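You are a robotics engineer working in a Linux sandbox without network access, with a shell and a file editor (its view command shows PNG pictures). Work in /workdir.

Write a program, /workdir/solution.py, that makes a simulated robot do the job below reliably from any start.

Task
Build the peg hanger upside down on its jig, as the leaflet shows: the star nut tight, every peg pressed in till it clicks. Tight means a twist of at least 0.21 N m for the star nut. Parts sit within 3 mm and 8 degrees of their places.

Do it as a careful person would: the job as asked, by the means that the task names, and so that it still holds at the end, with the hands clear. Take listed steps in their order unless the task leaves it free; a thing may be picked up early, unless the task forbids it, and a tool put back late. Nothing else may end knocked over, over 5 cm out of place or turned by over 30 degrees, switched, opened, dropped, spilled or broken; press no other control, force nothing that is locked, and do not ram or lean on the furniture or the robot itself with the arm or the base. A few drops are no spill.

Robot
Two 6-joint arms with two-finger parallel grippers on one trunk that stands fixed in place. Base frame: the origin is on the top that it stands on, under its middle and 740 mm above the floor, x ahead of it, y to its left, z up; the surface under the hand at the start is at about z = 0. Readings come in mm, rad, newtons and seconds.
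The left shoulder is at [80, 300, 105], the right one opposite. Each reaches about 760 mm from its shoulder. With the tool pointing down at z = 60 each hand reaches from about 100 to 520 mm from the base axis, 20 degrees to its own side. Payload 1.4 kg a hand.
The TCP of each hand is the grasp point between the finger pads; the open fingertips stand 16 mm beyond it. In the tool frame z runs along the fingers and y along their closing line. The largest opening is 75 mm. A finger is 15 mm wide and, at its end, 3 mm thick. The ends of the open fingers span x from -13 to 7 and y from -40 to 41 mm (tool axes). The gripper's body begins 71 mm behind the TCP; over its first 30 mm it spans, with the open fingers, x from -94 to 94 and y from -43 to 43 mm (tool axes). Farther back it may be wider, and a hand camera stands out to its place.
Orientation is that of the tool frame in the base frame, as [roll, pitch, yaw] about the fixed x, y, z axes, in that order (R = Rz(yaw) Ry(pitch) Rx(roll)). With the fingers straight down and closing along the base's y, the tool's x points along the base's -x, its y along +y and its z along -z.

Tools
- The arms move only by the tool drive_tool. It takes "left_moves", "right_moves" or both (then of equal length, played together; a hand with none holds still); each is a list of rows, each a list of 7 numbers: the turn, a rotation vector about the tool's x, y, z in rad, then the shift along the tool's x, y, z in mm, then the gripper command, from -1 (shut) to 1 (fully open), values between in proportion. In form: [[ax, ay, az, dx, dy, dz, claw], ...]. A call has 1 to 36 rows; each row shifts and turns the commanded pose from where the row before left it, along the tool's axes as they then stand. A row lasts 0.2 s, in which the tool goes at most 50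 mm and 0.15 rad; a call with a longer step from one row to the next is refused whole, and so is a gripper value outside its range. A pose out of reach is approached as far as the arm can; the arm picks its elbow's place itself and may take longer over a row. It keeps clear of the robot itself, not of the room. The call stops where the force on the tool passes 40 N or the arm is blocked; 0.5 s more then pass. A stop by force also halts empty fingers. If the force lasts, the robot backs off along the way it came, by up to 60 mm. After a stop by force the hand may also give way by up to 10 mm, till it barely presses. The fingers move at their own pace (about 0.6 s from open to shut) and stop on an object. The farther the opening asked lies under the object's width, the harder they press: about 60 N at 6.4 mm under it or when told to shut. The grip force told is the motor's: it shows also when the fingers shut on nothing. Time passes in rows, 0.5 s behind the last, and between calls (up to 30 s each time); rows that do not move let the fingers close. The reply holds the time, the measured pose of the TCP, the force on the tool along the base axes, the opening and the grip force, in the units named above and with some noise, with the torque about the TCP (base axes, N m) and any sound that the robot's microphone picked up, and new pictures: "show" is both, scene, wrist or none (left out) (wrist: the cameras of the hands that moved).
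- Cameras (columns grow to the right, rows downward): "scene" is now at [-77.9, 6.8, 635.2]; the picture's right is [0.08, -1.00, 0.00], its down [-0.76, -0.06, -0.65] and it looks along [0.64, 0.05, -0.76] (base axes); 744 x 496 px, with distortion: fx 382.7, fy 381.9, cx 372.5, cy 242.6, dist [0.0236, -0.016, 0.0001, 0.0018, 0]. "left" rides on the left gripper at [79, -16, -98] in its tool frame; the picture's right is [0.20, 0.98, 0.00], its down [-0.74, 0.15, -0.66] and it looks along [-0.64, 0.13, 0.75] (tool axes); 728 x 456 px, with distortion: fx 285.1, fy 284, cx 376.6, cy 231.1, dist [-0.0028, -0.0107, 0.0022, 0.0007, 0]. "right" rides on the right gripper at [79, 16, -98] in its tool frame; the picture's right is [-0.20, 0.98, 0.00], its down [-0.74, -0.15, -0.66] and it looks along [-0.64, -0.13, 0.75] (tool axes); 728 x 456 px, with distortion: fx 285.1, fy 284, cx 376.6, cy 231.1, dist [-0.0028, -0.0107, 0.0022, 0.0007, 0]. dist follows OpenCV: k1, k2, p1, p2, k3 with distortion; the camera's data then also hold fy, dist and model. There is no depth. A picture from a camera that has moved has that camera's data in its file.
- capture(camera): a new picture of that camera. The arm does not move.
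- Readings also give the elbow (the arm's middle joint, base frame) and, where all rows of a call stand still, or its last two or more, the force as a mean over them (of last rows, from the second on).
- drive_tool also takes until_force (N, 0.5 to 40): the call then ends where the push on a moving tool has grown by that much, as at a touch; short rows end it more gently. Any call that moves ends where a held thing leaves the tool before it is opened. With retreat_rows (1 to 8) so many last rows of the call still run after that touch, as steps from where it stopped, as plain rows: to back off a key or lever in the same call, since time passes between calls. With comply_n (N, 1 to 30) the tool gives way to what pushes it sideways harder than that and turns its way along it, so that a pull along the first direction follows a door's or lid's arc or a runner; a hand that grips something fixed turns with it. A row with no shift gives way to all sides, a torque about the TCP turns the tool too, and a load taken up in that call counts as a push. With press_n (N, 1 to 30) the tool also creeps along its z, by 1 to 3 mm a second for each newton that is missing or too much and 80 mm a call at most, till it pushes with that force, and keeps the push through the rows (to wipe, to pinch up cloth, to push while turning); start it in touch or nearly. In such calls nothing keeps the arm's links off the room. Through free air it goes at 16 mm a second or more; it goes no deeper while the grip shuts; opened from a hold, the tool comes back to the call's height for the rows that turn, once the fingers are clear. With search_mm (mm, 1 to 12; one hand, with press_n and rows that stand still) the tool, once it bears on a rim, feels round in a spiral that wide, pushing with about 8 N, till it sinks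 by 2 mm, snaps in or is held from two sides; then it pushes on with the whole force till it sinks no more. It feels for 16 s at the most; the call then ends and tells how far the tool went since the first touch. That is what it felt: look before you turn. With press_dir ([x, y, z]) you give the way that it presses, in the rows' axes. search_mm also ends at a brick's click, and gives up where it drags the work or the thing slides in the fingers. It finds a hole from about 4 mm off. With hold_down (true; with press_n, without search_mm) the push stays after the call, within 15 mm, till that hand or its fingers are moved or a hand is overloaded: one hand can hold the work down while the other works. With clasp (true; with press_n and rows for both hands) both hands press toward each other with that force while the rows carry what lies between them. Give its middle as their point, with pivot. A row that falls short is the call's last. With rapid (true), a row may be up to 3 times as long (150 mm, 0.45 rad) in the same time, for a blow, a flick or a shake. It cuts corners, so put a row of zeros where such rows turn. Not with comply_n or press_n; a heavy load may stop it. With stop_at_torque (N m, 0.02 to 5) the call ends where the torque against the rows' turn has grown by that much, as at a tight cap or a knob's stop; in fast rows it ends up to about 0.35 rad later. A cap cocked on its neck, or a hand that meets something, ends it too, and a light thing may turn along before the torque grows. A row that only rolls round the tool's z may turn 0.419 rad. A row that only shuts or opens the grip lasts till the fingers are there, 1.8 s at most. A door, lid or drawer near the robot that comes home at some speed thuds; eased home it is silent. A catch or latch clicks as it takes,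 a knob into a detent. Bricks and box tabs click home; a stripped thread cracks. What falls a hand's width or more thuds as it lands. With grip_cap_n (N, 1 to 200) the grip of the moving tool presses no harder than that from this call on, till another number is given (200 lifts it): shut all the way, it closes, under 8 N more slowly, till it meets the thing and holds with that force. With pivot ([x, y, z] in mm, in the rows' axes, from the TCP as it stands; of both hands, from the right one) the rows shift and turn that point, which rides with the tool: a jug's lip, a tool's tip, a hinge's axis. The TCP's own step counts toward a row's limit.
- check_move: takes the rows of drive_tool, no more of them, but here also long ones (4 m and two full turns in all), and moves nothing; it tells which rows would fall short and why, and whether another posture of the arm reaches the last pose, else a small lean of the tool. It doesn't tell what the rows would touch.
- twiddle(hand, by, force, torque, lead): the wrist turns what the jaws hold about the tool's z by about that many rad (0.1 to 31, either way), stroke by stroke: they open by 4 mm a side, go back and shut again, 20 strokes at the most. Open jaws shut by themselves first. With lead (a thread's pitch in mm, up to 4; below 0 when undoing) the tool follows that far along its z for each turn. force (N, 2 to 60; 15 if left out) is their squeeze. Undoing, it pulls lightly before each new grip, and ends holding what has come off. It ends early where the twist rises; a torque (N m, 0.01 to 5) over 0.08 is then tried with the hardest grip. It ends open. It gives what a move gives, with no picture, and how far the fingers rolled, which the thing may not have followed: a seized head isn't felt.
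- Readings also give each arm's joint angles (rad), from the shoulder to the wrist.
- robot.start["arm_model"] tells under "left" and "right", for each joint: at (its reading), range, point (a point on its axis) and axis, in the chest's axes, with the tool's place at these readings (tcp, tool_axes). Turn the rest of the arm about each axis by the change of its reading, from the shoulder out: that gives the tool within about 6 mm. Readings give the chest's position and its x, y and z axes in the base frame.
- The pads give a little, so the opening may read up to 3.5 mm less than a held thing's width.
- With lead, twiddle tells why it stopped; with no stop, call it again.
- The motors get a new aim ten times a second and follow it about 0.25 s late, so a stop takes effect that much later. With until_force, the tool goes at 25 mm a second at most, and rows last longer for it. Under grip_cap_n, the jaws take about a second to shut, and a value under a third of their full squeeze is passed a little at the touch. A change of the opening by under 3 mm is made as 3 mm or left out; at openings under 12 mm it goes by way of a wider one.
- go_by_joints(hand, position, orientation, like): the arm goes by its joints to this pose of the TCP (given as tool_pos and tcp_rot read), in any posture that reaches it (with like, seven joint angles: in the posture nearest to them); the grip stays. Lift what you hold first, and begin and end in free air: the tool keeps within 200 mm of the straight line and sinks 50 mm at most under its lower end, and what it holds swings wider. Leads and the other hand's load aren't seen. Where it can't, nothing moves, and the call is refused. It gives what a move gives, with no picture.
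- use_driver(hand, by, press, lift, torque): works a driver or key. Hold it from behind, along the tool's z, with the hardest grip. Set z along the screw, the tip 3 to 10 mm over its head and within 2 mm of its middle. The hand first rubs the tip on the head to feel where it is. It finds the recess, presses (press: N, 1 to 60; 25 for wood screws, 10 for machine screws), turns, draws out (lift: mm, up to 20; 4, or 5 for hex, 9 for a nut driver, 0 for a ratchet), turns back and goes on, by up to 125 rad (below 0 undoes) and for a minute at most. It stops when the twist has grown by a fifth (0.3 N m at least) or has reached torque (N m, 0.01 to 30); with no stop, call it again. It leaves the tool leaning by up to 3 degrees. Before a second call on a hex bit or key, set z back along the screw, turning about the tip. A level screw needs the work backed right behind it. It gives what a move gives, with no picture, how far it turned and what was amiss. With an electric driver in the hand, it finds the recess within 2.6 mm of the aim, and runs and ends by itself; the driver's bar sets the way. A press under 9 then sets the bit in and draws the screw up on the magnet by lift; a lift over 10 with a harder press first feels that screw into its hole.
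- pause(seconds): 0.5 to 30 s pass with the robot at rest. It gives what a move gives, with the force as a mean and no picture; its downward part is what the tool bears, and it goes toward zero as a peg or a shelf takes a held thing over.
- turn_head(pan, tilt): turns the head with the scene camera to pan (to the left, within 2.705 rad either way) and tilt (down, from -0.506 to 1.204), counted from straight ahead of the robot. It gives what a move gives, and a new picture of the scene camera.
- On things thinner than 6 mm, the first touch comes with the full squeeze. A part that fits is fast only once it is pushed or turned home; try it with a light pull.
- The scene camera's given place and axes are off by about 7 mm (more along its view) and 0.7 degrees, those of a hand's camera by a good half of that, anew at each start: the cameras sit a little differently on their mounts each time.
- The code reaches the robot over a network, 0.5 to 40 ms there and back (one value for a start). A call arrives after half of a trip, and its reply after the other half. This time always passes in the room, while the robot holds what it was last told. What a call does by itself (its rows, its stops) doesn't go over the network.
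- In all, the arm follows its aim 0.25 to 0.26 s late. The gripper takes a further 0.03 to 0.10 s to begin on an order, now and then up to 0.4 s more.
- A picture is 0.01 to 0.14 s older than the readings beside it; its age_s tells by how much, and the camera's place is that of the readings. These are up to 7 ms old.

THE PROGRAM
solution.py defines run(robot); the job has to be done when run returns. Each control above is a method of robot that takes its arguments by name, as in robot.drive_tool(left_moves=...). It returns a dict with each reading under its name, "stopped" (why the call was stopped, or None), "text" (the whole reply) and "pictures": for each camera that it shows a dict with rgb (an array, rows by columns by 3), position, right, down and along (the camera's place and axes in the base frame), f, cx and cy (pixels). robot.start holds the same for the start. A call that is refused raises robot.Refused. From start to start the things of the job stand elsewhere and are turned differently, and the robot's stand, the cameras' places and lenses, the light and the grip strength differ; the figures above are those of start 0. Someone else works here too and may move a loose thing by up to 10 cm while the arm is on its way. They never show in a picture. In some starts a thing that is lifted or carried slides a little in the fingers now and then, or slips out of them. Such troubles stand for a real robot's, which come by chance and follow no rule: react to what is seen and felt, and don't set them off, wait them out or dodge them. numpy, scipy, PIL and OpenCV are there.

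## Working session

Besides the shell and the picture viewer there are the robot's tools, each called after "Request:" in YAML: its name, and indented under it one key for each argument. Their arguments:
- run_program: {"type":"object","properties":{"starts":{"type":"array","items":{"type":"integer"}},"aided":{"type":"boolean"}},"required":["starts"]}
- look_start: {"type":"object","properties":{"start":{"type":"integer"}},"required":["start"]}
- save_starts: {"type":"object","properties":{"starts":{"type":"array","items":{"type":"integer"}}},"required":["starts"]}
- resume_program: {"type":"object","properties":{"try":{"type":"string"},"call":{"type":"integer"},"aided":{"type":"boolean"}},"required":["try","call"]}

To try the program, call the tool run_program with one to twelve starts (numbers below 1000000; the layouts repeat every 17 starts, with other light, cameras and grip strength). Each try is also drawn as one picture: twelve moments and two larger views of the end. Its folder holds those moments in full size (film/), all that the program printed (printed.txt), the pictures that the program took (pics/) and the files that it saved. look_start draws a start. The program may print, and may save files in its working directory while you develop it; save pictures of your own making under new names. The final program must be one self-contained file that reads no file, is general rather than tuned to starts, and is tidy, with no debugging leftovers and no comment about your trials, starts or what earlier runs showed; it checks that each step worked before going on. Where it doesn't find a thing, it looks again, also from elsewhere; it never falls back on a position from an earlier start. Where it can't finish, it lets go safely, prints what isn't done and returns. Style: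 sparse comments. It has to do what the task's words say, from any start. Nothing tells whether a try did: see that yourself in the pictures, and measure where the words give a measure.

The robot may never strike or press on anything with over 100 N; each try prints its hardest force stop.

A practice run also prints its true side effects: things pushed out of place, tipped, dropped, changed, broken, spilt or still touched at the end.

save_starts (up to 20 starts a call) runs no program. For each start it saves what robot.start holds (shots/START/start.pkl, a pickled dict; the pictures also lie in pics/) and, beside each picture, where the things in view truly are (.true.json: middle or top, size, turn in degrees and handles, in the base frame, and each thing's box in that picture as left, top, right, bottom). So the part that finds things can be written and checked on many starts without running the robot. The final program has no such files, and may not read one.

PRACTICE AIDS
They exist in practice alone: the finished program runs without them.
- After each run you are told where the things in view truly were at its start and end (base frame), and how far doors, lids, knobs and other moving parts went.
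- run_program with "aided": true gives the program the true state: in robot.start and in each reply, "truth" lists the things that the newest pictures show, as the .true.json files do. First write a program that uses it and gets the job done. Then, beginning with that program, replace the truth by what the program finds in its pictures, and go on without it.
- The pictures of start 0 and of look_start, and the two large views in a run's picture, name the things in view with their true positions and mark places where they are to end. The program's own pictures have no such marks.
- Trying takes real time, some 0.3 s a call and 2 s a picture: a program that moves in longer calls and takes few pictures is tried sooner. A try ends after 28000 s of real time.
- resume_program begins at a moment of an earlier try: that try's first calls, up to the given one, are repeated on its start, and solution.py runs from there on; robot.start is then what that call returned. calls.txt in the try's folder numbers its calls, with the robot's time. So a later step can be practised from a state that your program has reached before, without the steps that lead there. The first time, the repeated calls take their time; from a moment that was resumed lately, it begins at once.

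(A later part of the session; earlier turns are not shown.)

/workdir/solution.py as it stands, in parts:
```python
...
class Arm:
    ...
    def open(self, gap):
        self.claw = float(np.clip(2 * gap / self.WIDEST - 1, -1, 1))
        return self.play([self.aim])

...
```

View /workdir/runs/053_start8514/film.png

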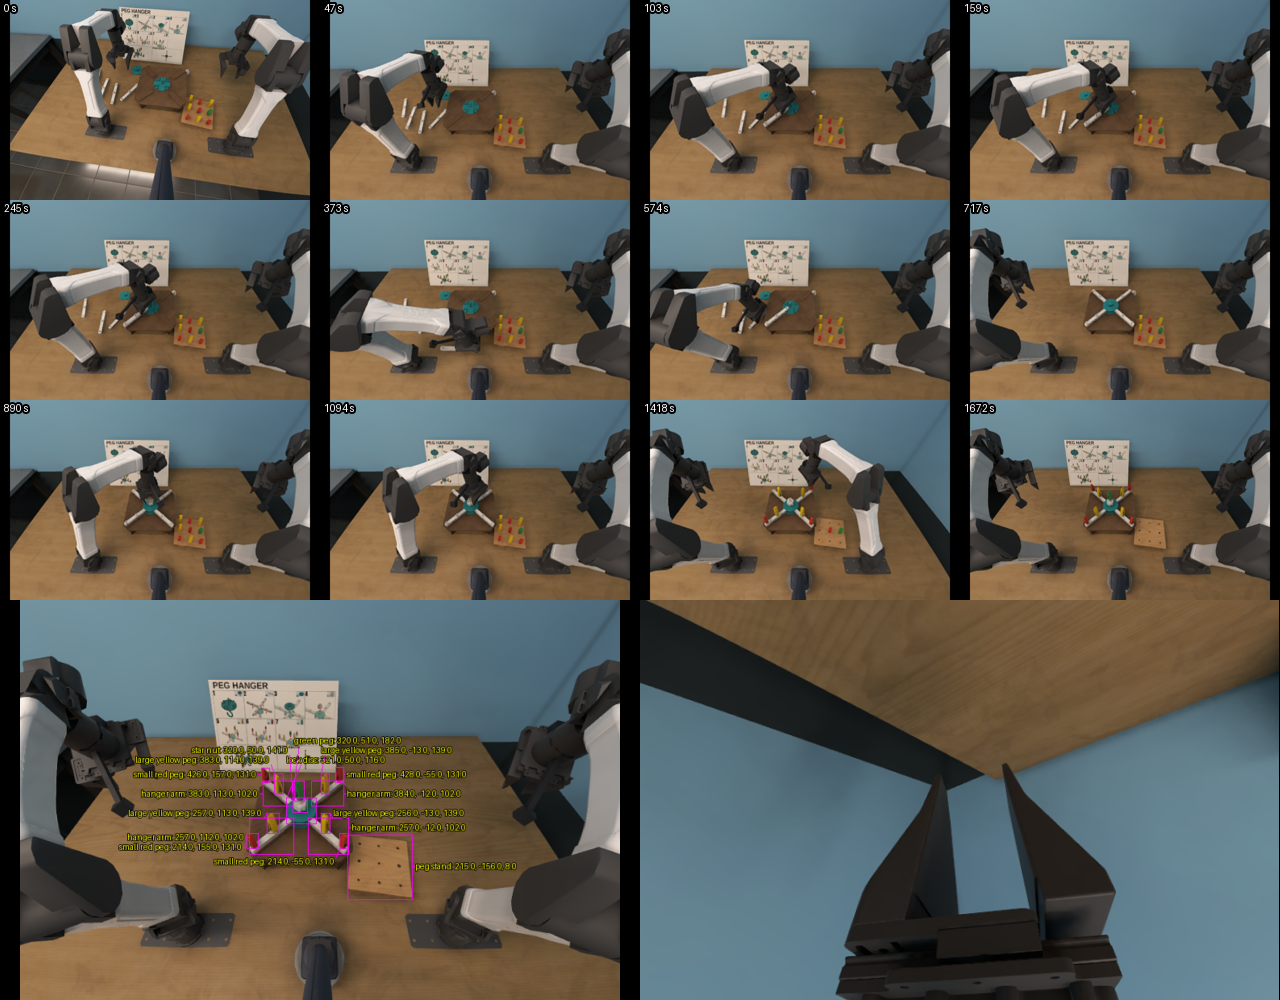

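```bash
cd /workdir && python3 - <<'E'
for s in (8513,51006,51014,51013):
    rows=[l.split() for l in open(f'runs/053_start{s}/calls.txt') if l[0].isdigit()]
    last_pause=max(i for i,r in enumerate(rows) if r[3]=='pause')
    print('==',s)
    run=[]
    for i in range(last_pause+1,len(rows)):
        if rows[i][3]=='drive_tool':
            run.append((int(rows[i][0]),round(float(rows[i][1])-float(rows[i-1][1]),1)))
        else:
            if len(run)>=14: print(run[0][0],len(run),' '.join(str(d) for _,d in run))
            run=[]
E
echo; grep -l -i "force on the\|by force\|passed 40" runs/04[0-9]_*/printed.txt runs/05[01]_*/printed.txt 2>/dev/null | head; python3 -m py_compile solution.py && echo compiles; grep -n -E "open\(|pickle|truth|import " solution.py | grep -v "arm.open\|self.open\|def open"
```

```text
== 8513
499 18 0.8 0.8 0.7 0.8 0.7 0.7 0.7 0.8 0.7 0.7 0.8 0.7 2.1 0.8 0.7 2.3 2.4 3.3
544 16 0.9 0.7 0.8 0.7 0.7 0.9 0.7 0.8 0.8 0.9 2.3 0.7 1.0 2.3 2.2 2.8
589 19 0.9 0.7 0.8 0.8 0.8 0.7 0.8 0.9 0.7 0.8 0.7 0.7 0.8 3.5 0.7 1.0 2.3 1.8 4.2
636 19 0.9 0.7 0.7 0.8 0.7 0.7 0.8 0.8 0.7 0.8 0.7 0.7 0.9 1.4 1.9 0.7 1.0 2.3 3.8
703 20 0.9 0.7 0.7 0.8 0.7 0.7 0.8 0.7 0.7 0.8 0.7 0.8 0.8 0.7 1.7 0.8 0.9 2.3 2.5 3.4
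754 20 0.9 0.8 0.7 0.7 0.8 0.7 0.7 0.8 0.7 0.7 0.8 0.7 0.9 0.8 2.9 0.7 1.0 2.3 2.1 5.1
802 21 0.9 0.8 0.7 0.7 0.8 0.7 0.7 0.8 0.7 0.7 0.7 0.8 0.7 0.7 2.6 0.7 1.3 2.6 4.1 1.0 6.8
855 20 0.9 0.7 0.7 0.9 0.7 0.7 1.0 0.7 0.7 0.8 0.7 0.7 0.8 3.9 0.7 1.0 2.3 3.7 0.7 1.8
903 19 1.0 0.7 0.8 0.7 0.7 0.7 0.8 0.7 0.7 0.8 0.7 0.7 2.2 0.7 1.6 2.3 4.2 1.1 3.2
== 51006
482 17 0.9 0.7 0.7 0.7 0.7 0.8 0.7 0.9 0.7 0.7 0.7 2.2 0.7 0.9 2.9 2.5 2.7
527 16 0.8 0.7 0.8 0.7 0.7 0.7 0.7 0.7 0.8 0.9 1.3 2.3 0.7 1.0 2.3 2.2
575 19 0.9 0.7 0.7 0.7 0.7 0.7 0.7 1.0 0.7 0.7 0.7 0.7 0.7 3.6 0.7 0.9 2.5 1.8 4.2
620 20 0.9 0.7 0.7 0.7 0.8 0.7 0.7 0.7 0.7 0.8 0.8 0.7 0.7 0.7 1.9 0.7 1.0 2.5 3.4 2.4
669 18 0.9 0.8 0.7 0.7 0.7 0.7 0.7 1.2 0.7 0.7 0.7 0.7 2.5 0.7 1.0 2.1 2.9 4.5
714 19 0.9 0.7 0.7 0.8 0.7 0.7 0.7 0.7 0.8 0.7 0.7 0.7 1.7 0.7 0.9 2.2 4.3 0.9 6.3
764 21 0.8 0.7 0.7 0.7 0.7 0.7 0.8 0.7 0.7 0.7 0.7 0.8 0.7 0.7 2.1 0.7 0.9 2.1 3.5 0.7 2.7
812 18 0.9 0.7 0.7 0.7 0.8 0.7 0.7 0.7 0.7 0.7 0.8 0.7 1.9 0.7 0.9 2.2 1.6 2.6
861 22 0.9 0.8 0.7 0.7 0.7 0.8 0.7 1.0 0.7 0.7 0.7 0.7 0.7 0.8 0.7 3.3 0.7 1.4 2.5 4.1 1.1 3.0
== 51014
530 20 0.8 0.7 0.8 0.7 0.7 0.8 0.7 0.7 0.7 0.7 0.8 0.7 0.7 2.3 0.7 0.9 2.6 6.2 0.9 5.5
577 20 0.9 0.7 0.7 0.7 0.7 0.7 0.8 0.7 0.7 0.7 0.7 0.7 0.7 2.1 0.8 0.9 2.7 4.5 1.3 4.0
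630 20 0.8 0.7 0.7 0.7 0.7 0.7 0.8 0.9 0.7 0.7 0.9 0.7 0.7 3.0 0.7 0.9 2.3 4.4 0.9 5.4
676 20 0.9 0.8 0.7 0.7 0.7 0.7 0.7 0.7 0.8 0.7 0.7 0.8 0.7 1.5 0.7 1.0 2.5 6.4 0.7 2.9
724 19 0.9 0.7 0.9 0.7 0.8 0.7 0.7 0.7 0.7 0.7 0.7 0.8 0.7 2.3 0.7 0.9 2.3 3.5 2.3
771 17 0.9 0.7 0.7 0.7 0.7 0.8 0.7 0.7 0.7 0.7 1.5 0.7 0.9 2.2 4.7 0.8 5.9
821 21 0.9 0.7 0.7 0.8 0.7 0.7 0.7 0.7 0.9 0.8 0.7 0.7 0.7 0.7 0.7 2.5 0.7 0.9 2.4 1.9 3.7
870 21 1.0 0.7 0.7 0.7 0.7 0.7 0.8 0.7 0.7 0.7 0.7 0.7 0.7 0.8 1.3 0.7 0.9 2.3 3.8 0.7 2.6
923 19 0.9 0.7 0.8 0.8 0.8 0.7 0.7 0.7 0.8 0.7 0.8 0.7 0.7 0.9 1.5 3.0 0.8 0.9 2.3
== 51013
474 18 0.9 0.7 0.7 0.8 0.7 0.7 0.7 0.8 0.7 0.7 0.7 0.7 2.4 0.7 1.1 2.7 2.8 3.3
522 19 0.8 0.7 0.8 0.7 0.7 0.7 0.8 0.7 0.7 0.8 0.9 0.8 0.7 2.3 0.7 1.4 2.3 2.2 2.8
570 19 0.8 0.7 0.8 0.7 0.7 0.7 1.0 0.7 0.8 0.7 0.8 0.7 0.8 3.9 0.7 0.9 2.4 1.9 4.2
617 19 0.8 0.8 0.7 0.7 0.7 0.7 0.8 0.7 0.7 0.7 0.8 0.7 0.7 1.7 0.7 1.0 2.5 3.4 3.3
662 19 0.9 0.7 0.8 0.7 0.7 0.7 0.8 0.7 0.7 0.9 0.7 0.8 0.7 1.5 0.7 1.0 2.3 2.5 2.9
708 18 1.0 0.7 0.7 0.7 1.0 0.7 0.7 0.7 0.7 0.8 0.7 0.7 3.7 0.8 0.9 2.3 2.3 5.0
755 19 0.9 0.7 0.8 0.7 0.7 0.7 0.8 0.7 0.7 0.7 0.8 0.7 2.1 0.7 0.9 2.4 4.2 0.9 6.8
809 20 0.8 0.8 0.7 0.7 0.7 0.8 0.7 0.9 0.7 1.0 0.7 0.7 0.7 3.5 0.8 0.9 2.3 3.7 0.7 1.7
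856 22 0.9 0.9 0.7 0.7 0.7 0.8 0.7 0.7 0.7 0.7 0.8 0.8 0.7 0.7 0.8 2.9 0.7 1.3 2.4 4.1 1.2 2.9

compiles
2:import copy
3:import functools
4:import itertools
5:import re
7:import cv2
8:import numpy as np
9:from scipy.optimize import linear_sum_assignment
10:from scipy.spatial import ConvexHull
11:from scipy.spatial.transform import Rotation
```

View /workdir/runs/053_start51014/film.png

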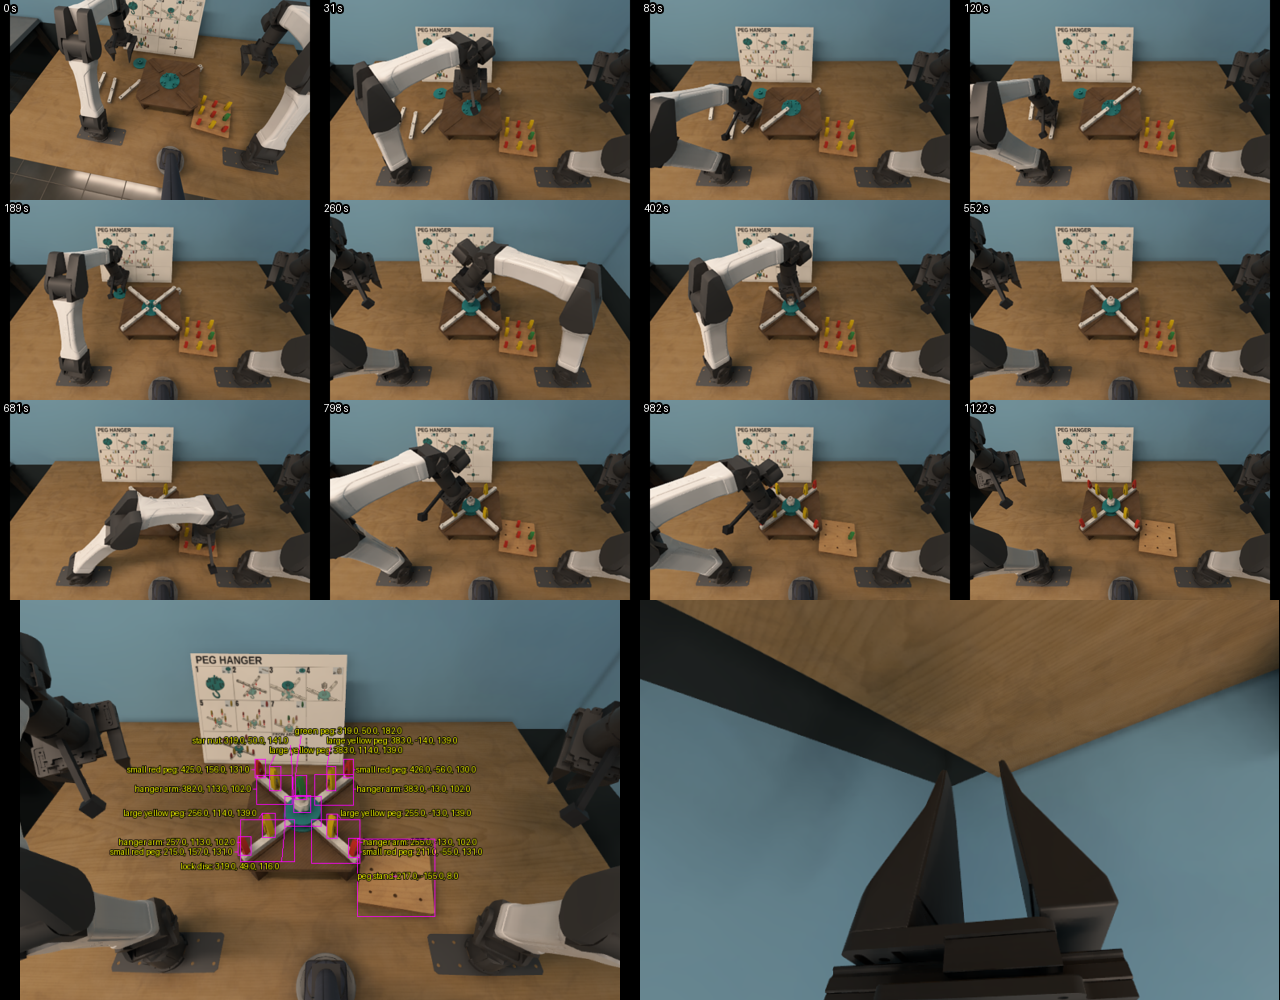

